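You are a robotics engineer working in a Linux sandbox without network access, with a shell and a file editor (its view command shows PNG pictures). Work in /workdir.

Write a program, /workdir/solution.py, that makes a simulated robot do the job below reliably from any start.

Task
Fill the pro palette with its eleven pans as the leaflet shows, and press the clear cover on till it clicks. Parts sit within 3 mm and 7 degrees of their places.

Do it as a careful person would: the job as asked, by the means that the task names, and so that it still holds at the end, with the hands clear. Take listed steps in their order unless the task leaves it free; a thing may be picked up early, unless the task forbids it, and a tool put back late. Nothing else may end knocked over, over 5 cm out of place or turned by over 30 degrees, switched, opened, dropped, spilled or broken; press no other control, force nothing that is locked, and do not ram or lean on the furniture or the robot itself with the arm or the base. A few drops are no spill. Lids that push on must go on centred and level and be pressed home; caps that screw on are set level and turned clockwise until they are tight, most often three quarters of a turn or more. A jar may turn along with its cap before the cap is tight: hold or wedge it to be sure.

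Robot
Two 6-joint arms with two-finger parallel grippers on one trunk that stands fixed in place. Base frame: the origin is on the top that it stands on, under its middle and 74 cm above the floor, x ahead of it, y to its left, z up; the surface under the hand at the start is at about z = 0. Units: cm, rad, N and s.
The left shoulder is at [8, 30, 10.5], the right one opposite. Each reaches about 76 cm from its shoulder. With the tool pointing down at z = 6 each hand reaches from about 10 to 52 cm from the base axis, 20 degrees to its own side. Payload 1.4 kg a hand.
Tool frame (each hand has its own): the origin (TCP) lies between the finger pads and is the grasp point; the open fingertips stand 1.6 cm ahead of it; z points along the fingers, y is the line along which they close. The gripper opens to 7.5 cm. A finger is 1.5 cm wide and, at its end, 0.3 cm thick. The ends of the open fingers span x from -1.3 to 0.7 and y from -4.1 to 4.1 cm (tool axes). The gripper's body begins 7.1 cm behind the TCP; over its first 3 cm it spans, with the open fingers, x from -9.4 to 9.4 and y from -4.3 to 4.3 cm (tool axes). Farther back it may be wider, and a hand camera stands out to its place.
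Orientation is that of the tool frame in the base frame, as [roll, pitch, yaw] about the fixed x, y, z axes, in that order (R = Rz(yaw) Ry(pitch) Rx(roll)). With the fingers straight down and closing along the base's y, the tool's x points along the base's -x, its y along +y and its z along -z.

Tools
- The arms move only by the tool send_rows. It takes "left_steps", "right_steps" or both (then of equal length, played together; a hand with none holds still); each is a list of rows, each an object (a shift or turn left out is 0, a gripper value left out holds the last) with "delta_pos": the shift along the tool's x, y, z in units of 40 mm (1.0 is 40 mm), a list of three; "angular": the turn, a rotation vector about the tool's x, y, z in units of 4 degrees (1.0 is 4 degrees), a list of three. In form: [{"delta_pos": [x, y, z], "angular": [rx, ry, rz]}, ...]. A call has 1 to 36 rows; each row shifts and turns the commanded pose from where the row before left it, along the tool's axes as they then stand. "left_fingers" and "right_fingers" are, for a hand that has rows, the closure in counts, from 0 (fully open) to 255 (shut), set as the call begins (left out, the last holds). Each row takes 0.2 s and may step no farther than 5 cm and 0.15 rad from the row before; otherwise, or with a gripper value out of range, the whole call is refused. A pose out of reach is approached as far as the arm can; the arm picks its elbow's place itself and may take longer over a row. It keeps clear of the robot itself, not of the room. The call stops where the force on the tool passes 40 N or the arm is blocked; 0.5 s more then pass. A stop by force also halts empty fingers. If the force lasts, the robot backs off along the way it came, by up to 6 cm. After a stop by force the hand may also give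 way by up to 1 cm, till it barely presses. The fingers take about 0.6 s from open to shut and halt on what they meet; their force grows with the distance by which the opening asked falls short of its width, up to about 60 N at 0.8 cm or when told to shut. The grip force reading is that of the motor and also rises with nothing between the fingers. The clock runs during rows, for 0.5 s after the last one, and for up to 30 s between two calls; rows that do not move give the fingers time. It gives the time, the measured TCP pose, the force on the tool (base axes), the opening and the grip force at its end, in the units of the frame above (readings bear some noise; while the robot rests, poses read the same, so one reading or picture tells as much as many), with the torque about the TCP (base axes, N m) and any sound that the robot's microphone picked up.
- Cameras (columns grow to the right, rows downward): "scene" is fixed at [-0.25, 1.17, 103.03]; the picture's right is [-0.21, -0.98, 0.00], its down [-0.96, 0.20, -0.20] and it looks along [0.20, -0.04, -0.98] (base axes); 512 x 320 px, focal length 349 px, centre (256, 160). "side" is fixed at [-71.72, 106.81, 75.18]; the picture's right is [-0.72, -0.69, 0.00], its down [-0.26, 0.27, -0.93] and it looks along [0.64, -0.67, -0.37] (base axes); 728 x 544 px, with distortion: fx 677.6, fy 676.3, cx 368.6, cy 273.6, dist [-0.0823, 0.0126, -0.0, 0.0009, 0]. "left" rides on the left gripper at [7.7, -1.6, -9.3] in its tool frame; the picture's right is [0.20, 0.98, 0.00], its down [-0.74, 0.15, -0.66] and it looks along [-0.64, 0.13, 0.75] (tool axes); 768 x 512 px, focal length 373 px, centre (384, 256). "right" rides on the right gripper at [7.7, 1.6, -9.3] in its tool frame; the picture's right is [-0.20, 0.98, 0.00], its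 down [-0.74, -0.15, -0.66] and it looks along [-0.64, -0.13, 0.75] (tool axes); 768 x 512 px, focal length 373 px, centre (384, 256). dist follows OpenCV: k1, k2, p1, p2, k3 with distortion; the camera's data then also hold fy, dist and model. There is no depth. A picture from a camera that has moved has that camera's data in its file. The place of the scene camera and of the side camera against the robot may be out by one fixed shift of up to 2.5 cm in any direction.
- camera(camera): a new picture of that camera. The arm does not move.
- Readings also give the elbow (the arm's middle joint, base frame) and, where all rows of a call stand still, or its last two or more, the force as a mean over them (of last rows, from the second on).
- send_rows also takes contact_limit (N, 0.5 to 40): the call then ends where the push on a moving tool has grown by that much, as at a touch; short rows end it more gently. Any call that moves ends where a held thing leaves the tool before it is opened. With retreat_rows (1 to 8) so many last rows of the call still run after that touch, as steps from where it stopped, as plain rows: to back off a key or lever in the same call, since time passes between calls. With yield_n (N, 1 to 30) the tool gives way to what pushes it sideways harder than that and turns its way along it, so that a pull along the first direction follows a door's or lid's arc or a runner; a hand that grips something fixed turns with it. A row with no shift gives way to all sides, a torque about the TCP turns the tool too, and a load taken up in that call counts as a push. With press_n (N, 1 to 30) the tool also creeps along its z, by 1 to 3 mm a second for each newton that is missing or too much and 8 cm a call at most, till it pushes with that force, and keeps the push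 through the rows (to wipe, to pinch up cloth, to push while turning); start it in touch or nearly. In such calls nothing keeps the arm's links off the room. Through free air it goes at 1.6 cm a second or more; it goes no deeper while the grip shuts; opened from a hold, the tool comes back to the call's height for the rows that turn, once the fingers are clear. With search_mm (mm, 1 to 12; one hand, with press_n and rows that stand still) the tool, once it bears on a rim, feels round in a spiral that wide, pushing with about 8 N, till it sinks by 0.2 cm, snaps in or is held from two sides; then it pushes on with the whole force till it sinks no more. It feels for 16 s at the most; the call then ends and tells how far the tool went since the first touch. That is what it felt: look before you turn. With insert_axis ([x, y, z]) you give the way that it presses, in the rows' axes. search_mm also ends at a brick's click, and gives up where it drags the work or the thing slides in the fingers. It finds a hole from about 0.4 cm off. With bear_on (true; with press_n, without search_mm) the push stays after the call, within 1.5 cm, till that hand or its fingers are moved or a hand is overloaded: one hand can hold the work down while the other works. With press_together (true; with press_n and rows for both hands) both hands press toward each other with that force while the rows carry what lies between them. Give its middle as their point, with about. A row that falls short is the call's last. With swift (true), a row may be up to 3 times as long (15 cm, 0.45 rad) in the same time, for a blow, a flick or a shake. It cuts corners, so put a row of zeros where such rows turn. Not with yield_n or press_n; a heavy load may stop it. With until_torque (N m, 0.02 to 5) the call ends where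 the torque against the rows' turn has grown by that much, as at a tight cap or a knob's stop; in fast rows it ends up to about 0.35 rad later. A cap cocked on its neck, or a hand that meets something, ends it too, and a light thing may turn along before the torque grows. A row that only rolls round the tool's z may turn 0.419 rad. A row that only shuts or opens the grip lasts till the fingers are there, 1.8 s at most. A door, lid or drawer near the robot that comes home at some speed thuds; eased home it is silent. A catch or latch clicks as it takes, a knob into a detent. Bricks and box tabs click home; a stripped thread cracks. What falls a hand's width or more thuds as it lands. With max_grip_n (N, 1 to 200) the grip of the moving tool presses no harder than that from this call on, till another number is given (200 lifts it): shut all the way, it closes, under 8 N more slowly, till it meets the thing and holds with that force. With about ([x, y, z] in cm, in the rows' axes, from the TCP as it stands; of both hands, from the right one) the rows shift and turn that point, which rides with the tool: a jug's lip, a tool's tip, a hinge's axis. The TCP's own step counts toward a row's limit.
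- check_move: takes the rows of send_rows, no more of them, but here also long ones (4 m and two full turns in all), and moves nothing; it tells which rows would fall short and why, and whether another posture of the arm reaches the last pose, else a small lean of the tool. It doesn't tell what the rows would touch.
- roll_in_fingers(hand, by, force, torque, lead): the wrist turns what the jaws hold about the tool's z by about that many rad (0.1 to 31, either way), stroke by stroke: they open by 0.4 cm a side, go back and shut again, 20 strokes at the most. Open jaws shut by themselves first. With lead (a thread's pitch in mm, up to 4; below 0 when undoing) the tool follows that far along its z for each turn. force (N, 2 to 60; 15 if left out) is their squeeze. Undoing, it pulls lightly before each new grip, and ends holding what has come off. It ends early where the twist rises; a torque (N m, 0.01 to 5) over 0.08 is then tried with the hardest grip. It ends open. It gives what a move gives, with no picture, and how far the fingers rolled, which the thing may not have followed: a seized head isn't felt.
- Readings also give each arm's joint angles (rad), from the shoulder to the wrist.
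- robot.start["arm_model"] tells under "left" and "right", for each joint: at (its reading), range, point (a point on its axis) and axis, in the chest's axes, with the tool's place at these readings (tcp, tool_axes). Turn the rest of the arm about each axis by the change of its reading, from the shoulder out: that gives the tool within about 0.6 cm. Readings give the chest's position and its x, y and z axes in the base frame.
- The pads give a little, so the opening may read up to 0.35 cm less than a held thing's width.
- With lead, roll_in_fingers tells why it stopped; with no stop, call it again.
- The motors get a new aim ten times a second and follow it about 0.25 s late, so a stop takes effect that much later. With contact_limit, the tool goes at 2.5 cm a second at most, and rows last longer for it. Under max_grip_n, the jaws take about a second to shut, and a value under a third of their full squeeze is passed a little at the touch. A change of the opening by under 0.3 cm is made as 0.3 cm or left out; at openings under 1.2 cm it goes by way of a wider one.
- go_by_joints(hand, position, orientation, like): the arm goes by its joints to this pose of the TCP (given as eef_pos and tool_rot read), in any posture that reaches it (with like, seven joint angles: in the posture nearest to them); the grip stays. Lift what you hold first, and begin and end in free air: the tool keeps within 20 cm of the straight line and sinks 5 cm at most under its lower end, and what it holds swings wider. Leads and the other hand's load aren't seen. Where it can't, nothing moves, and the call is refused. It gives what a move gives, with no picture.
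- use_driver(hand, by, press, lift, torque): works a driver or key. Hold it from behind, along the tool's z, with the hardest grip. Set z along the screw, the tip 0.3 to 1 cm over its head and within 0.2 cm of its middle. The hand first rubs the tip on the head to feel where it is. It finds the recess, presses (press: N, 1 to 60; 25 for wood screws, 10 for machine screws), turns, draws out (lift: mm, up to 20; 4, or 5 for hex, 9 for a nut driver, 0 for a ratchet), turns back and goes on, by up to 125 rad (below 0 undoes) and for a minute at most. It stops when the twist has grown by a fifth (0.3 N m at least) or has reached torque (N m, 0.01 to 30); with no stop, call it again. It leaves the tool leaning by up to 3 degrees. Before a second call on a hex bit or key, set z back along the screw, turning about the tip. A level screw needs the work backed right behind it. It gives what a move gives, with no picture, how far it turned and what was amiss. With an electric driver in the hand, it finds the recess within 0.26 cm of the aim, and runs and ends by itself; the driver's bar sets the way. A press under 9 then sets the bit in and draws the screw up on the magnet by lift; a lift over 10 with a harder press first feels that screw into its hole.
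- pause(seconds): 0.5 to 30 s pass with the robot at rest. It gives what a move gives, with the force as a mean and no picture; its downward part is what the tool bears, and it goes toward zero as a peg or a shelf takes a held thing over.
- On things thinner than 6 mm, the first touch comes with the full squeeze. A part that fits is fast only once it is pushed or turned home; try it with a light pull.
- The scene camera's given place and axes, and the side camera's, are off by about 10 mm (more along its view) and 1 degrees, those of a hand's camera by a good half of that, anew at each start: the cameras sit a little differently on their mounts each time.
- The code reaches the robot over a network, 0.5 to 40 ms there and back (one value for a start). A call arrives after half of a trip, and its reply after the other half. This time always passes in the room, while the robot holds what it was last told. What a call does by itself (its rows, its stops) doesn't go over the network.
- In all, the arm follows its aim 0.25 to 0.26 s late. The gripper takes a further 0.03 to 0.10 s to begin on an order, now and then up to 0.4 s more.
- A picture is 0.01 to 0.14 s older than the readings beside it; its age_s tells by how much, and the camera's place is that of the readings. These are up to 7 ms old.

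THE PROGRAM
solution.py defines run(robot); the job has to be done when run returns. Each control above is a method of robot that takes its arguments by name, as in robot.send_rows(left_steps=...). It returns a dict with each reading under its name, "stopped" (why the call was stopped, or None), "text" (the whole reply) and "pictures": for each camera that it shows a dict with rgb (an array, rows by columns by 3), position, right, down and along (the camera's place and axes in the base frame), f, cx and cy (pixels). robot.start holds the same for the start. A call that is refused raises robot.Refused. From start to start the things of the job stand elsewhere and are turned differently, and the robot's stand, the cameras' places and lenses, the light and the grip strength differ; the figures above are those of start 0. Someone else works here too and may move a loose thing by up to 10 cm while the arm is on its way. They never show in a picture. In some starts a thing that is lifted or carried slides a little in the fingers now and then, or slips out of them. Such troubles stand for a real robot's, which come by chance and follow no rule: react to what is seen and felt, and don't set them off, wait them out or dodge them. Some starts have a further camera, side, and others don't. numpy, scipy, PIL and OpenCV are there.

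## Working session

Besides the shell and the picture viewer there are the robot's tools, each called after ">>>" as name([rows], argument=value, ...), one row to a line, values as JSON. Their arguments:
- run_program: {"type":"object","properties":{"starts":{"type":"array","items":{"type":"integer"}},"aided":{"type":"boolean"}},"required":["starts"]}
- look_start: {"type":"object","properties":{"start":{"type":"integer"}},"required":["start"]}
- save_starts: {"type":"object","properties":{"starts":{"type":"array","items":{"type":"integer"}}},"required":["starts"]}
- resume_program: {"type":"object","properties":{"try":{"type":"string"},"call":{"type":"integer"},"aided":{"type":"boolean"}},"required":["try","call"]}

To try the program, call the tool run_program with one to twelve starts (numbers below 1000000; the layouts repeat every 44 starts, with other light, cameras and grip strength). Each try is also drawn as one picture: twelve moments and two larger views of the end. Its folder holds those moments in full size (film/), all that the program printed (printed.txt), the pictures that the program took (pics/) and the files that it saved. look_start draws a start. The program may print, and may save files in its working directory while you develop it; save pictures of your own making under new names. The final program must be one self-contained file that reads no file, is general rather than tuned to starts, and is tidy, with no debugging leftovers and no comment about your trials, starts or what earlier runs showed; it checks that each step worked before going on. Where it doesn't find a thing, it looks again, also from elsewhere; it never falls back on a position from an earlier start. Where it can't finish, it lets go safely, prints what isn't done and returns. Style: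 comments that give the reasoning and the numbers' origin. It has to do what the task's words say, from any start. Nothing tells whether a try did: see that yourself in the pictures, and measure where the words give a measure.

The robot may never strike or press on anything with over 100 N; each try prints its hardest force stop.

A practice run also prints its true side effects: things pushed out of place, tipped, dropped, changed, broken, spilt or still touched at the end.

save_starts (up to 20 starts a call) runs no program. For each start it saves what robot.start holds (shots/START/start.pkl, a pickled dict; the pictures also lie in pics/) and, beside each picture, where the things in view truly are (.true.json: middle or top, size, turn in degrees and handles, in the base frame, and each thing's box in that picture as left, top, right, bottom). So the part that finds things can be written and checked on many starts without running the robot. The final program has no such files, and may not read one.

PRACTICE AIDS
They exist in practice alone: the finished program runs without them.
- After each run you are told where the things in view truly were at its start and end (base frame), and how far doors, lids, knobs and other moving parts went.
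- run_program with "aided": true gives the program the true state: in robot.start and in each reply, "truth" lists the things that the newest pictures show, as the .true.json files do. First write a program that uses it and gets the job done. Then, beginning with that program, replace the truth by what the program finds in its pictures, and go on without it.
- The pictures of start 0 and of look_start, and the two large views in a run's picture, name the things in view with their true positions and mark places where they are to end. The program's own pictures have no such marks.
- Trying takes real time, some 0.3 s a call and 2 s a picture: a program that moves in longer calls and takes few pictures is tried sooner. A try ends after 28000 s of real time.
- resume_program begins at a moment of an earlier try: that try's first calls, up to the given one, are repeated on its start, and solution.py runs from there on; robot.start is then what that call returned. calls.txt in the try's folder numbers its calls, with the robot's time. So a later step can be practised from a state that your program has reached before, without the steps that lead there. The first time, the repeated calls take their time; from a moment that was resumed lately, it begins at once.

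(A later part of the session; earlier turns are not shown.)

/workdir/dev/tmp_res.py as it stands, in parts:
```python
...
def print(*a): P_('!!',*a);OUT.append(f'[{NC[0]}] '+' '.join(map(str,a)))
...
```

>>> run_program(starts=[1012,1013,1014,1015,1016,1017,1018,1019,1020,1021,1022,1023])

```text
start 1012: the program ran to its end; ended at 511 s after 289 calls; force stops 0; side effects: none; picture: runs/036_start1012/film.png
truly, at the start (base frame, cm): face powder pan middle [42.9, -3.7, 1.5], turned 77.0 degrees; contour pan middle [30.9, -3.7, 1.5], turned 144.0 degrees; highlighter pan middle [38.2, -20.9, 1.5], turned -17.0 degrees; red lip pan middle [15.5, 11.1, 0.7], turned -119.0 degrees; pink lip pan middle [44.6, -31.3, 1.5], turned -70.0 degrees; orange lip pan middle [23.5, -0.8, 1.5], turned -67.0 degrees; teal shadow pan middle [36.6, 16.5, 0.7], turned 113.0 degrees; purple shadow pan middle [55.7, 4.2, 0.7], turned -41.0 degrees; green shadow pan middle [21.3, 5.7, 1.5], turned 70.0 degrees; blue shadow pan middle [27.4, 13.9, 0.7], turned 90.0 degrees; yellow shadow pan middle [39.7, -14.9, 1.5], turned 11.0 degrees; palette cover middle [27.7, -45.2, 2.5], turned -136.0 degrees; beige work board middle [31.6, -20.5, 0.7], turned -90.0 degrees; pro palette middle [26.6, -20.5, 1.8], turned -90.0 degrees; palette leaflet middle [59.2, -23.4, 13.3], turned -93.0 degrees
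truly, at the end (base frame, cm): face powder pan middle [29.6, -14.2, 2.9], turned 76.0 degrees; contour pan middle [30.7, -20.7, 2.9], turned 89.0 degrees; highlighter pan middle [30.6, -26.9, 2.9], turned -90.0 degrees; red lip pan middle [26.6, -19.5, 2.9], turned 89.0 degrees; pink lip pan middle [26.6, -23.8, 2.9], turned 0.0 degrees; orange lip pan middle [26.6, -28.1, 2.9], turned -90.0 degrees; teal shadow pan middle [22.4, -12.9, 2.9], turned 68.0 degrees; purple shadow pan middle [22.4, -16.7, 2.9], turned -132.0 degrees; green shadow pan middle [22.3, -20.5, 2.9], turned 40.0 degrees; blue shadow pan middle [22.3, -24.3, 2.9], turned -165.0 degrees; yellow shadow pan middle [22.3, -28.1, 2.9], turned -19.0 degrees; palette cover middle [26.6, -20.5, 3.9], turned -90.0 degrees; pro palette middle [26.6, -20.5, 1.8], turned -90.0 degrees; beige work board middle [31.6, -20.5, 0.7], turned -90.0 degrees; palette leaflet middle [59.2, -23.4, 13.3], turned -93.0 degrees
The palette is filled and its cover has clicked on.

start 1013: the program ran to its end; ended at 608 s after 340 calls; force stops 0; side effects: none; picture: runs/036_start1013/film.png
truly, at the start (base frame, cm): face powder pan middle [34.7, 4.7, 1.5], turned 36.0 degrees; contour pan middle [40.0, -5.1, 1.5], turned -166.0 degrees; highlighter pan middle [38.1, -10.4, 1.5], turned 13.0 degrees; red lip pan middle [23.2, 9.9, 1.5], turned -94.0 degrees; pink lip pan middle [42.1, -17.4, 1.5], turned -14.0 degrees; orange lip pan middle [44.7, 5.5, 1.5], turned -19.0 degrees; teal shadow pan middle [34.4, 17.3, 1.5], turned -64.0 degrees; purple shadow pan middle [40.3, 12.0, 1.5], turned -174.0 degrees; green shadow pan middle [20.8, 21.7, 0.7], turned 8.0 degrees; blue shadow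 pan middle [31.7, 25.7, 0.7], turned 140.0 degrees; yellow shadow pan middle [39.7, 21.4, 0.7], turned 75.0 degrees; palette cover middle [30.9, -38.6, 2.5], turned 55.0 degrees; beige work board middle [31.6, -10.5, 0.7], turned -90.0 degrees; pro palette middle [26.6, -10.5, 1.8], turned -90.0 degrees; palette leaflet middle [58.7, -9.6, 13.3], turned -90.0 degrees
truly, at the end (base frame, cm): face powder pan middle [29.6, -4.2, 2.9], turned 10.0 degrees; contour pan middle [30.6, -10.7, 2.9], turned -90.0 degrees; highlighter pan middle [30.7, -16.9, 2.9], turned 90.0 degrees; red lip pan middle [26.6, -9.5, 2.9], turned -90.0 degrees; pink lip pan middle [26.6, -13.8, 2.9], turned -90.0 degrees; orange lip pan middle [26.5, -18.1, 2.9], turned -90.0 degrees; teal shadow pan middle [22.4, -2.9, 2.9], turned -94.0 degrees; purple shadow pan middle [22.4, -6.6, 2.9], turned 157.0 degrees; green shadow pan middle [22.4, -10.5, 2.9], turned -82.0 degrees; blue shadow pan middle [22.4, -14.3, 2.9], turned 5.0 degrees; yellow shadow pan middle [22.4, -18.1, 2.9], turned -30.0 degrees; palette cover middle [26.6, -10.5, 3.9], turned 90.0 degrees; pro palette middle [26.6, -10.5, 1.8], turned -90.0 degrees; beige work board middle [31.6, -10.5, 0.7], turned -90.0 degrees; palette leaflet middle [58.7, -9.6, 13.3], turned -90.0 degrees
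The palette is filled and its cover has clicked on.

start 1014: the program ran to its end; ended at 589 s after 330 calls; force stops 0; side effects: none; picture: runs/036_start1014/film.png
truly, at the start (base frame, cm): face powder pan middle [46.5, 10.6, 1.3], turned 11.0 degrees; contour pan middle [31.5, 23.2, 0.7], turned 50.0 degrees; highlighter pan middle [40.8, -20.2, 1.5], turned 104.0 degrees; red lip pan middle [33.3, 7.0, 1.5], turned -49.0 degrees; pink lip pan middle [43.0, -27.5, 1.5], turned -140.0 degrees; orange lip pan middle [39.4, 14.2, 1.1], turned 34.0 degrees; teal shadow pan middle [26.3, -0.3, 1.5], turned -22.0 degrees; purple shadow pan middle [20.9, 16.8, 0.7], turned -84.0 degrees; green shadow pan middle [43.4, 1.2, 1.5], turned -21.0 degrees; blue shadow pan middle [11.5, 12.9, 0.7], turned -150.0 degrees; yellow shadow pan middle [9.1, 1.6, 0.7], turned -19.0 degrees; palette cover middle [31.2, -44.0, 2.5], turned 89.0 degrees; beige work board middle [31.6, -15.5, 0.7], turned -90.0 degrees; pro palette middle [26.6, -15.5, 1.8], turned -90.0 degrees; palette leaflet middle [58.3, -16.3, 13.3], turned -93.0 degrees
truly, at the end (base frame, cm): face powder pan middle [29.6, -9.1, 2.9], turned -95.0 degrees; contour pan middle [30.7, -15.7, 2.9], turned -90.0 degrees; highlighter pan middle [30.6, -21.9, 2.9], turned 90.0 degrees; red lip pan middle [26.6, -14.5, 2.9], turned -90.0 degrees; pink lip pan middle [26.6, -18.8, 2.9], turned -179.0 degrees; orange lip pan middle [26.6, -23.1, 2.9], turned -90.0 degrees; teal shadow pan middle [22.4, -7.9, 2.9], turned -38.0 degrees; purple shadow pan middle [22.4, -11.7, 2.9], turned -98.0 degrees; green shadow pan middle [22.3, -15.5, 2.9], turned 69.0 degrees; blue shadow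 pan middle [22.4, -19.3, 2.9], turned -120.0 degrees; yellow shadow pan middle [22.4, -23.1, 2.9], turned -80.0 degrees; palette cover middle [26.6, -15.5, 3.9], turned 90.0 degrees; pro palette middle [26.6, -15.5, 1.8], turned -90.0 degrees; beige work board middle [31.6, -15.5, 0.7], turned -90.0 degrees; palette leaflet middle [58.3, -16.3, 13.3], turned -93.0 degrees
Setback: the red lip pan can't be seated as it now sits in the fingers
The palette is filled and its cover has clicked on.

start 1015: the program ran to its end; ended at 574 s after 324 calls; force stops 0; side effects: none; picture: runs/036_start1015/film.png
truly, at the start (base frame, cm): face powder pan middle [2.2, -11.5, 0.7], turned 154.0 degrees; contour pan middle [41.3, -31.9, 1.5], turned -3.0 degrees; highlighter pan middle [41.4, -21.7, 1.5], turned -90.0 degrees; red lip pan middle [35.9, 14.5, 0.7], turned -137.0 degrees; pink lip pan middle [39.1, -5.0, 1.5], turned 171.0 degrees; orange lip pan middle [36.5, -26.7, 1.5], turned -54.0 degrees; teal shadow pan middle [23.4, -4.8, 1.5], turned 28.0 degrees; purple shadow pan middle [20.3, 8.3, 1.2], turned -23.0 degrees; green shadow pan middle [43.3, 15.6, 0.7], turned 164.0 degrees; blue shadow pan middle [32.8, -7.1, 1.5], turned -57.0 degrees; yellow shadow pan middle [35.9, 3.1, 1.5], turned 83.0 degrees; palette cover middle [34.6, -43.5, 2.5], turned -5.0 degrees; beige work board middle [31.6, -20.5, 0.7], turned -90.0 degrees; pro palette middle [26.6, -20.5, 1.8], turned -90.0 degrees; palette leaflet middle [59.5, -23.8, 13.3], turned -87.0 degrees
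truly, at the end (base frame, cm): face powder pan middle [29.6, -14.2, 2.9], turned -176.0 degrees; contour pan middle [30.7, -20.7, 2.9], turned 90.0 degrees; highlighter pan middle [30.7, -26.9, 2.9], turned -90.0 degrees; red lip pan middle [26.6, -19.5, 2.9], turned 90.0 degrees; pink lip pan middle [26.6, -23.8, 2.9], turned 90.0 degrees; orange lip pan middle [26.6, -28.1, 2.9], turned -90.0 degrees; teal shadow pan middle [22.4, -12.9, 2.9], turned 13.0 degrees; purple shadow pan middle [22.4, -16.7, 2.9], turned -39.0 degrees; green shadow pan middle [22.4, -20.5, 2.9], turned 59.0 degrees; blue shadow pan middle [22.4, -24.3, 2.9], turned -57.0 degrees; yellow shadow pan middle [22.4, -28.1, 2.9], turned -22.0 degrees; palette cover middle [26.6, -20.5, 3.9], turned 90.0 degrees; pro palette middle [26.6, -20.5, 1.8], turned -90.0 degrees; beige work board middle [31.6, -20.5, 0.7], turned -90.0 degrees; palette leaflet middle [59.5, -23.8, 13.3], turned -87.0 degrees
The palette is filled and its cover has clicked on.

start 1016: the program ran to its end; ended at 615 s after 361 calls; force stops 0; side effects: none; picture: runs/036_start1016/film.png
truly, at the start (base frame, cm): face powder pan middle [28.2, 2.6, 1.5], turned 149.0 degrees; contour pan middle [41.4, -8.0, 1.5], turned -90.0 degrees; highlighter pan middle [41.4, -16.7, 1.5], turned -90.0 degrees; red lip pan middle [38.9, 18.6, 0.7], turned 3.0 degrees; pink lip pan middle [42.3, -22.7, 1.5], turned -80.0 degrees; orange lip pan middle [36.1, 8.0, 1.5], turned -139.0 degrees; teal shadow pan middle [49.8, 7.8, 0.7], turned -166.0 degrees; purple shadow pan middle [7.2, 6.5, 0.7], turned -84.0 degrees; green shadow pan middle [2.2, -7.6, 0.7], turned 94.0 degrees; blue shadow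 pan middle [18.1, 8.7, 1.5], turned -62.0 degrees; yellow shadow pan middle [16.0, 18.7, 0.7], turned -68.0 degrees; palette cover middle [35.0, -43.0, 2.5], turned -106.0 degrees; beige work board middle [31.6, -15.5, 0.7], turned -90.0 degrees; palette leaflet middle [59.1, -18.9, 13.3], turned -96.0 degrees; pro palette middle [26.6, -15.5, 1.8], turned -90.0 degrees
truly, at the end (base frame, cm): face powder pan middle [29.6, -9.2, 2.9], turned 134.0 degrees; contour pan middle [30.7, -15.6, 2.9], turned -90.0 degrees; highlighter pan middle [30.7, -21.9, 2.9], turned -90.0 degrees; red lip pan middle [26.6, -14.5, 2.9], turned -180.0 degrees; pink lip pan middle [26.6, -18.8, 2.9], turned -90.0 degrees; orange lip pan middle [26.6, -23.1, 2.9], turned -90.0 degrees; teal shadow pan middle [22.3, -7.9, 2.9], turned 163.0 degrees; purple shadow pan middle [22.4, -11.7, 2.9], turned -129.0 degrees; green shadow pan middle [22.4, -15.5, 2.9], turned 3.0 degrees; blue shadow pan middle [22.4, -19.3, 2.9], turned -91.0 degrees; yellow shadow pan middle [22.4, -23.1, 2.9], turned -173.0 degrees; palette cover middle [26.6, -15.5, 3.9], turned -90.0 degrees; pro palette middle [26.6, -15.5, 1.8], turned -90.0 degrees; beige work board middle [31.6, -15.5, 0.7], turned -90.0 degrees; palette leaflet middle [59.1, -18.9, 13.3], turned -96.0 degrees
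The palette is filled and its cover has clicked on.

start 1017: the program ran to its end; ended at 600 s after 329 calls; force stops 0; side effects: none; picture: runs/036_start1017/film.png
truly, at the start (base frame, cm): face powder pan middle [40.7, -0.5, 1.5], turned 155.0 degrees; contour pan middle [55.7, 12.6, 0.7], turned -67.0 degrees; highlighter pan middle [37.6, -8.7, 1.5], turned -13.0 degrees; red lip pan middle [33.7, 2.6, 1.5], turned 145.0 degrees; pink lip pan middle [44.4, -10.7, 1.5], turned 112.0 degrees; orange lip pan middle [26.3, 13.9, 1.5], turned 123.0 degrees; teal shadow pan middle [34.8, 27.9, 0.7], turned -26.0 degrees; purple shadow pan middle [3.1, 16.4, 0.7], turned 42.0 degrees; green shadow pan middle [9.4, 6.7, 0.7], turned 120.0 degrees; blue shadow pan middle [19.3, 24.7, 0.7], turned -77.0 degrees; yellow shadow pan middle [29.4, 25.4, 0.7], turned 155.0 degrees; palette cover middle [29.9, -33.4, 2.5], turned 94.0 degrees; beige work board middle [31.6, -10.5, 0.7], turned -90.0 degrees; palette leaflet middle [59.3, -13.4, 13.3], turned -92.0 degrees; pro palette middle [26.6, -10.5, 1.8], turned -90.0 degrees; press bed middle [39.6, 19.3, -28.9], turned -90.0 degrees
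truly, at the end (base frame, cm): face powder pan middle [29.6, -4.2, 2.9], turned 140.0 degrees; contour pan middle [30.7, -10.7, 2.9], turned -90.0 degrees; highlighter pan middle [30.7, -17.0, 2.9], turned 90.0 degrees; red lip pan middle [26.6, -9.5, 2.9], turned 90.0 degrees; pink lip pan middle [26.6, -13.8, 2.9], turned 0.0 degrees; orange lip pan middle [26.6, -18.2, 2.9], turned 0.0 degrees; teal shadow pan middle [22.5, -2.9, 2.9], turned -85.0 degrees; purple shadow pan middle [22.4, -6.8, 2.9], turned -123.0 degrees; green shadow pan middle [22.4, -10.5, 2.9], turned 75.0 degrees; blue shadow pan middle [22.4, -14.4, 2.9], turned -47.0 degrees; yellow shadow pan middle [22.4, -18.1, 2.9], turned 35.0 degrees; palette cover middle [26.6, -10.5, 3.9], turned 90.0 degrees; pro palette middle [26.6, -10.5, 1.8], turned -90.0 degrees; beige work board middle [31.6, -10.5, 0.7], turned -90.0 degrees; palette leaflet middle [59.3, -13.4, 13.3], turned -92.0 degrees
The palette is filled and its cover has clicked on.

start 1018: the program ran to its end; ended at 656 s after 351 calls; force stops 0; side effects: none; picture: runs/036_start1018/film.png
truly, at the start (base frame, cm): face powder pan middle [36.9, -0.5, 1.5], turned 81.0 degrees; contour pan middle [22.8, 17.6, 0.7], turned -62.0 degrees; highlighter pan middle [33.4, -16.4, 1.5], turned 28.0 degrees; red lip pan middle [45.9, 12.3, 0.7], turned 103.0 degrees; pink lip pan middle [36.6, -9.2, 1.5], turned 170.0 degrees; orange lip pan middle [16.5, 16.9, 0.7], turned 48.0 degrees; teal shadow pan middle [23.4, -1.4, 1.5], turned -141.0 degrees; purple shadow pan middle [0.5, 12.1, 0.7], turned 108.0 degrees; green shadow pan middle [33.6, 21.3, 0.7], turned 113.0 degrees; blue shadow pan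 middle [30.1, 1.5, 1.5], turned -152.0 degrees; yellow shadow pan middle [6.4, 8.9, 0.7], turned 50.0 degrees; palette cover middle [28.0, -44.1, 2.5], turned -98.0 degrees; palette leaflet middle [53.2, -15.8, 13.3], turned -92.0 degrees; beige work board middle [26.6, -15.5, 0.7], turned -90.0 degrees; pro palette middle [21.6, -15.5, 1.8], turned -90.0 degrees; press leaflet middle [55.9, 14.3, -20.7], turned -90.0 degrees
truly, at the end (base frame, cm): face powder pan middle [24.6, -9.2, 2.9], turned 66.0 degrees; contour pan middle [25.7, -15.7, 2.9], turned -91.0 degrees; highlighter pan middle [25.7, -21.9, 2.9], turned 90.0 degrees; red lip pan middle [21.6, -14.5, 2.9], turned 0.0 degrees; pink lip pan middle [21.6, -18.8, 2.9], turned 91.0 degrees; orange lip pan middle [21.6, -23.1, 2.9], turned 0.0 degrees; teal shadow pan middle [17.4, -7.9, 2.9], turned -140.0 degrees; purple shadow pan middle [17.3, -11.7, 2.9], turned 108.0 degrees; green shadow pan middle [17.4, -15.5, 2.9], turned -52.0 degrees; blue shadow pan middle [17.4, -19.3, 2.9], turned -137.0 degrees; yellow shadow pan middle [17.4, -23.1, 2.9], turned -39.0 degrees; palette cover middle [21.6, -15.5, 3.9], turned -90.0 degrees; beige work board middle [26.6, -15.5, 0.7], turned -90.0 degrees; pro palette middle [21.6, -15.5, 1.8], turned -90.0 degrees; palette leaflet middle [53.2, -15.8, 13.3], turned -92.0 degrees
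The palette is filled and its cover has clicked on.

start 1019: the program ran to its end; ended at 587 s after 324 calls; force stops 0; side effects: none; picture: runs/036_start1019/film.png
truly, at the start (base frame, cm): face powder pan middle [29.7, 16.1, 0.7], turned -98.0 degrees; contour pan middle [23.7, 5.5, 1.5], turned -75.0 degrees; highlighter pan middle [37.6, -20.1, 1.5], turned 4.0 degrees; red lip pan middle [9.9, 4.0, 0.7], turned 52.0 degrees; pink lip pan middle [44.9, -3.9, 1.5], turned -123.0 degrees; orange lip pan middle [17.4, 16.1, 0.7], turned -13.0 degrees; teal shadow pan middle [23.6, -1.1, 1.5], turned -32.0 degrees; purple shadow pan middle [50.5, 7.8, 0.7], turned 102.0 degrees; green shadow pan middle [38.3, 11.6, 0.7], turned -75.0 degrees; blue shadow pan middle [13.5, -2.0, 0.7], turned -101.0 degrees; yellow shadow pan middle [37.0, -11.5, 1.5], turned 58.0 degrees; palette cover middle [24.3, -45.2, 2.5], turned 50.0 degrees; beige work board middle [31.6, -20.5, 0.7], turned -90.0 degrees; pro palette middle [26.6, -20.5, 1.8], turned -90.0 degrees; palette leaflet middle [59.7, -21.1, 13.3], turned -87.0 degrees
truly, at the end (base frame, cm): face powder pan middle [29.5, -14.2, 2.9], turned -158.0 degrees; contour pan middle [30.7, -20.7, 2.9], turned -90.0 degrees; highlighter pan middle [30.7, -26.9, 2.9], turned 90.0 degrees; red lip pan middle [26.6, -19.5, 2.9], turned 0.0 degrees; pink lip pan middle [26.6, -23.8, 2.9], turned 89.0 degrees; orange lip pan middle [26.6, -28.1, 2.9], turned 0.0 degrees; teal shadow pan middle [22.4, -12.9, 2.9], turned -47.0 degrees; purple shadow pan middle [22.3, -16.7, 2.9], turned 12.0 degrees; green shadow pan middle [22.4, -20.5, 2.9], turned 165.0 degrees; blue shadow pan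 middle [22.4, -24.3, 2.9], turned -116.0 degrees; yellow shadow pan middle [22.4, -28.1, 2.9], turned 28.0 degrees; palette cover middle [26.6, -20.5, 3.9], turned 90.0 degrees; pro palette middle [26.6, -20.5, 1.8], turned -90.0 degrees; beige work board middle [31.6, -20.5, 0.7], turned -90.0 degrees; palette leaflet middle [59.7, -21.1, 13.3], turned -87.0 degrees
Setback: the pink lip pan can't be seated as it now sits in the fingers
The palette is filled and its cover has clicked on.

start 1020: the program ran to its end; ended at 577 s after 318 calls; force stops 0; side effects: none; picture: runs/036_start1020/film.png
truly, at the start (base frame, cm): face powder pan middle [42.4, -2.5, 1.5], turned 150.0 degrees; contour pan middle [41.8, 7.4, 1.5], turned 116.0 degrees; highlighter pan middle [38.9, -24.6, 1.5], turned 2.0 degrees; red lip pan middle [32.9, -7.4, 1.5], turned 168.0 degrees; pink lip pan middle [44.8, -9.8, 1.5], turned -170.0 degrees; orange lip pan middle [29.0, 8.4, 1.2], turned 178.0 degrees; teal shadow pan middle [12.5, 3.5, 0.7], turned -82.0 degrees; purple shadow pan middle [8.2, 11.7, 0.7], turned -152.0 degrees; green shadow pan middle [38.9, 13.3, 0.7], turned 83.0 degrees; blue shadow pan middle [21.7, 14.6, 0.7], turned 163.0 degrees; yellow shadow pan middle [20.1, 2.0, 1.5], turned 159.0 degrees; palette cover middle [29.9, -48.0, 2.5], turned -150.0 degrees; beige work board middle [31.6, -20.5, 0.7], turned -90.0 degrees; pro palette middle [26.6, -20.5, 1.8], turned -90.0 degrees; palette leaflet middle [59.4, -17.5, 13.3], turned -94.0 degrees
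truly, at the end (base frame, cm): face powder pan middle [29.5, -14.2, 2.9], turned 150.0 degrees; contour pan middle [30.7, -20.7, 2.9], turned 90.0 degrees; highlighter pan middle [30.7, -26.9, 2.9], turned -90.0 degrees; red lip pan middle [26.6, -19.5, 2.9], turned 90.0 degrees; pink lip pan middle [26.6, -23.7, 2.9], turned 90.0 degrees; orange lip pan middle [26.6, -28.1, 2.9], turned 90.0 degrees; teal shadow pan middle [22.4, -12.9, 2.9], turned -112.0 degrees; purple shadow pan middle [22.4, -16.7, 2.9], turned -137.0 degrees; green shadow pan middle [22.4, -20.6, 2.9], turned -38.0 degrees; blue shadow pan middle [22.4, -24.3, 2.9], turned -108.0 degrees; yellow shadow pan middle [22.3, -28.1, 2.9], turned 99.0 degrees; palette cover middle [26.6, -20.5, 3.9], turned -90.0 degrees; pro palette middle [26.6, -20.5, 1.8], turned -90.0 degrees; beige work board middle [31.6, -20.5, 0.7], turned -90.0 degrees; palette leaflet middle [59.4, -17.5, 13.3], turned -94.0 degrees
The palette is filled and its cover has clicked on.

start 1021: the program ran to its end; ended at 639 s after 340 calls; force stops 0; side effects: none; picture: runs/036_start1021/film.png
truly, at the start (base frame, cm): face powder pan middle [35.4, 11.7, 1.5], turned 149.0 degrees; contour pan middle [14.7, 11.1, 1.5], turned 51.0 degrees; highlighter pan middle [36.2, -5.3, 1.5], turned -81.0 degrees; red lip pan middle [29.1, 29.2, 0.7], turned 167.0 degrees; pink lip pan middle [32.0, -15.6, 1.5], turned 162.0 degrees; orange lip pan middle [27.2, 10.6, 1.5], turned 92.0 degrees; teal shadow pan middle [26.2, 16.3, 1.5], turned 44.0 degrees; purple shadow pan middle [15.3, 23.0, 1.3], turned -151.0 degrees; green shadow pan middle [4.0, 13.4, 0.7], turned 64.0 degrees; blue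 shadow pan middle [18.9, 17.6, 1.5], turned -164.0 degrees; yellow shadow pan middle [18.4, 30.8, 0.7], turned -90.0 degrees; palette cover middle [29.7, -25.9, 2.5], turned -180.0 degrees; palette leaflet middle [54.5, -8.0, 13.3], turned -94.0 degrees; beige work board middle [26.6, -5.5, 0.7], turned -90.0 degrees; pro palette middle [21.6, -5.5, 1.8], turned -90.0 degrees
truly, at the end (base frame, cm): face powder pan middle [24.7, 0.8, 2.9], turned 130.0 degrees; contour pan middle [25.7, -5.7, 2.9], turned 90.0 degrees; highlighter pan middle [25.7, -11.9, 2.9], turned -89.0 degrees; red lip pan middle [21.6, -4.5, 2.9], turned 90.0 degrees; pink lip pan middle [21.6, -8.8, 2.9], turned -180.0 degrees; orange lip pan middle [21.7, -13.1, 2.9], turned 0.0 degrees; teal shadow pan middle [17.4, 2.1, 2.9], turned -1.0 degrees; purple shadow pan middle [17.4, -1.8, 2.9], turned 50.0 degrees; green shadow pan middle [17.4, -5.5, 2.9], turned 49.0 degrees; blue shadow pan middle [17.5, -9.3, 2.9], turned 166.0 degrees; yellow shadow pan middle [17.4, -13.2, 2.9], turned -164.0 degrees; palette cover middle [21.6, -5.5, 3.9], turned 90.0 degrees; beige work board middle [26.6, -5.5, 0.7], turned -90.0 degrees; pro palette middle [21.6, -5.5, 1.8], turned -90.0 degrees; palette leaflet middle [54.5, -8.0, 13.3], turned -94.0 degrees
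The palette is filled and its cover has clicked on.

start 1022: the program ran to its end; ended at 561 s after 321 calls; force stops 0; side effects: none; picture: runs/036_start1022/film.png
truly, at the start (base frame, cm): face powder pan middle [41.9, 10.8, 1.5], turned -41.0 degrees; contour pan middle [39.4, -1.3, 1.5], turned -172.0 degrees; highlighter pan middle [36.2, -9.7, 1.5], turned -97.0 degrees; red lip pan middle [28.7, 15.2, 1.5], turned 25.0 degrees; pink lip pan middle [43.0, -16.7, 1.5], turned -77.0 degrees; orange lip pan middle [22.1, 6.9, 1.5], turned 103.0 degrees; teal shadow pan middle [31.3, 6.9, 1.5], turned 134.0 degrees; purple shadow pan middle [9.0, 15.8, 0.7], turned 9.0 degrees; green shadow pan middle [22.7, 14.8, 1.5], turned -162.0 degrees; blue shadow pan middle [21.7, 22.4, 0.7], turned 27.0 degrees; yellow shadow pan middle [32.5, 21.9, 0.7], turned 59.0 degrees; palette cover middle [25.8, -31.6, 2.5], turned -166.0 degrees; beige work board middle [31.6, -10.5, 0.7], turned -90.0 degrees; pro palette middle [26.6, -10.5, 1.8], turned -90.0 degrees; palette leaflet middle [59.4, -11.8, 13.3], turned -89.0 degrees
truly, at the end (base frame, cm): face powder pan middle [29.6, -4.1, 2.9], turned -84.0 degrees; contour pan middle [30.6, -10.7, 2.9], turned -90.0 degrees; highlighter pan middle [30.7, -16.9, 2.9], turned -90.0 degrees; red lip pan middle [26.6, -9.5, 2.9], turned 90.0 degrees; pink lip pan middle [26.6, -13.8, 2.9], turned -90.0 degrees; orange lip pan middle [26.6, -18.1, 2.9], turned 0.0 degrees; teal shadow pan middle [22.4, -2.8, 2.9], turned 119.0 degrees; purple shadow pan middle [22.4, -6.6, 2.9], turned 9.0 degrees; green shadow pan middle [22.4, -10.5, 2.9], turned 124.0 degrees; blue shadow pan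 middle [22.4, -14.3, 2.9], turned -78.0 degrees; yellow shadow pan middle [22.3, -18.1, 2.9], turned -46.0 degrees; palette cover middle [26.6, -10.5, 3.9], turned -90.0 degrees; pro palette middle [26.6, -10.5, 1.8], turned -90.0 degrees; beige work board middle [31.6, -10.5, 0.7], turned -90.0 degrees; palette leaflet middle [59.4, -11.8, 13.3], turned -89.0 degrees
The palette is filled and its cover has clicked on.

start 1023: the program ran to its end; ended at 560 s after 321 calls; force stops 0; side effects: none; picture: runs/036_start1023/film.png
truly, at the start (base frame, cm): face powder pan middle [28.0, -5.2, 1.5], turned 57.0 degrees; contour pan middle [46.6, 13.2, 0.7], turned -145.0 degrees; highlighter pan middle [38.8, -22.1, 1.5], turned 57.0 degrees; red lip pan middle [37.6, 7.2, 1.5], turned 101.0 degrees; pink lip pan middle [41.4, -29.3, 1.5], turned -90.0 degrees; orange lip pan middle [28.4, 2.6, 1.5], turned -40.0 degrees; teal shadow pan middle [14.5, 1.6, 0.7], turned 101.0 degrees; purple shadow pan middle [12.3, 10.6, 0.7], turned -65.0 degrees; green shadow pan middle [39.6, 13.2, 0.7], turned -124.0 degrees; blue shadow pan middle [41.7, -12.0, 1.5], turned -119.0 degrees; yellow shadow pan middle [20.4, 11.9, 0.7], turned -10.0 degrees; palette cover middle [28.7, -44.0, 2.5], turned -62.0 degrees; beige work board middle [31.6, -20.5, 0.7], turned -90.0 degrees; palette leaflet middle [57.5, -23.9, 13.3], turned -90.0 degrees; pro palette middle [26.6, -20.5, 1.8], turned -90.0 degrees
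truly, at the end (base frame, cm): face powder pan middle [29.5, -14.2, 2.9], turned 42.0 degrees; contour pan middle [30.6, -20.6, 2.9], turned 90.0 degrees; highlighter pan middle [30.7, -26.9, 2.9], turned 90.0 degrees; red lip pan middle [26.6, -19.5, 2.9], turned 90.0 degrees; pink lip pan middle [26.6, -23.8, 2.9], turned -90.0 degrees; orange lip pan middle [26.6, -28.1, 2.9], turned -90.0 degrees; teal shadow pan middle [22.4, -12.9, 2.9], turned 86.0 degrees; purple shadow pan middle [22.4, -16.7, 2.9], turned -96.0 degrees; green shadow pan middle [22.4, -20.5, 2.9], turned 115.0 degrees; blue shadow pan middle [22.3, -24.3, 2.9], turned -134.0 degrees; yellow shadow pan middle [22.3, -28.1, 2.9], turned -9.0 degrees; palette cover middle [26.6, -20.5, 3.9], turned -90.0 degrees; pro palette middle [26.6, -20.5, 1.8], turned -90.0 degrees; beige work board middle [31.6, -20.5, 0.7], turned -90.0 degrees; palette leaflet middle [57.5, -23.9, 13.3], turned -90.0 degrees
Setback: the teal shadow pan can't be seated as it now sits in the fingers
The palette is filled and its cover has clicked on.
```

View /workdir/runs/036_start1023/film.png

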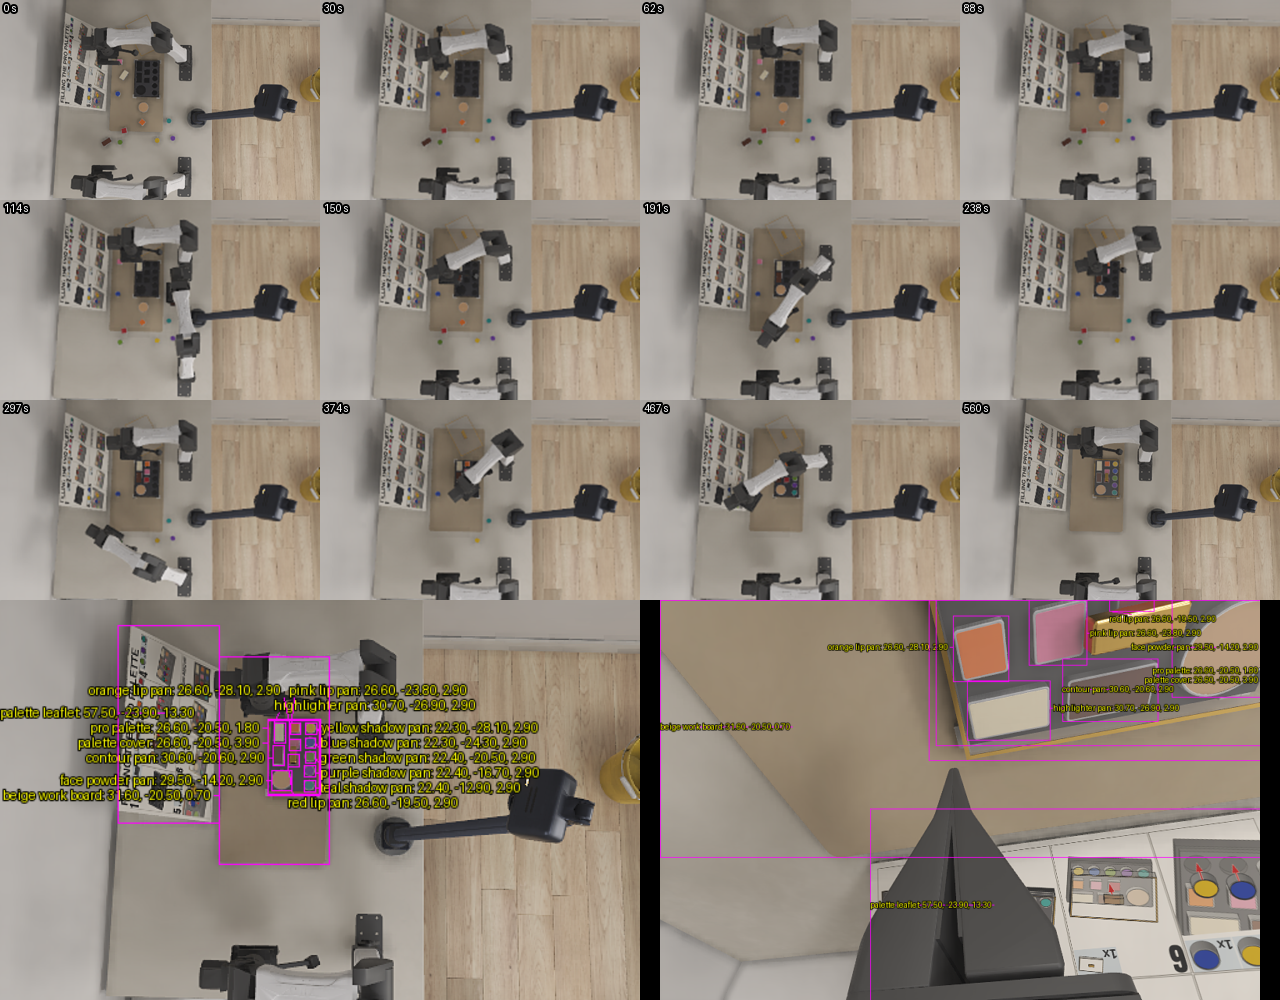

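```bash
cd /workdir/runs; ls 036_start1023 036_start1023/film; ls 036_start1023/pics | head -8; ls 036_start1023/pics | tail -4; cat 036_start1023/printed.txt; tail -8 036_start1023/calls.txt
```

```text
036_start1023:
calls.txt
film
film.png
pics
printed.txt
solution.py

036_start1023/film:
00_0s.png
01_30s.png
02_62s.png
03_88s.png
04_114s.png
05_150s.png
06_191s.png
07_238s.png
08_297s.png
09_374s.png
10_467s.png
11_560s.png
000_left.json
000_left.png
000_right.json
000_right.png
000_scene.json
000_scene.png
000_side.json
000_side.png
353_right.json
353_right.png
362_right.json
362_right.png
Setback: the teal shadow pan can't be seated as it now sits in the fingers
The palette is filled and its cover has clicked on.
314 549.8 s send_rows
315 550.6 s go_by_joints
316 553.1 s send_rows
317 553.9 s go_by_joints
318 556.0 s send_rows
319 556.0 s camera
320 557.6 s send_rows
321 559.8 s send_rows
```

```bash
cd /workdir/runs/036_start1023/pics && python - <<'E'
import glob,cv2,numpy as np
fs=sorted(f for f in glob.glob('*.png') if 'left' in f or 'right' in f)
print(fs[:14],fs[-12:])
sel=fs[:9]+fs[-7:]
ims=[cv2.putText(cv2.resize(cv2.imread(f),(384,256)),f,(4,14),0,.5,(0,255,255),1) for f in sel]
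cv2.imwrite('/workdir/dev/a.png',np.vstack([np.hstack(ims[i:i+4]) for i in range(0,16,4)]))
E
```

```text
['000_left.png', '000_right.png', '006_right.png', '008_right.png', '011_right.png', '014_right.png', '017_right.png', '022_left.png', '024_left.png', '027_left.png', '031_right.png', '035_right.png', '040_right.png', '042_right.png'] ['320_right.png', '327_right.png', '329_right.png', '331_right.png', '333_right.png', '336_right.png', '339_right.png', '343_right.png', '345_right.png', '349_right.png', '353_right.png', '362_right.png']
```

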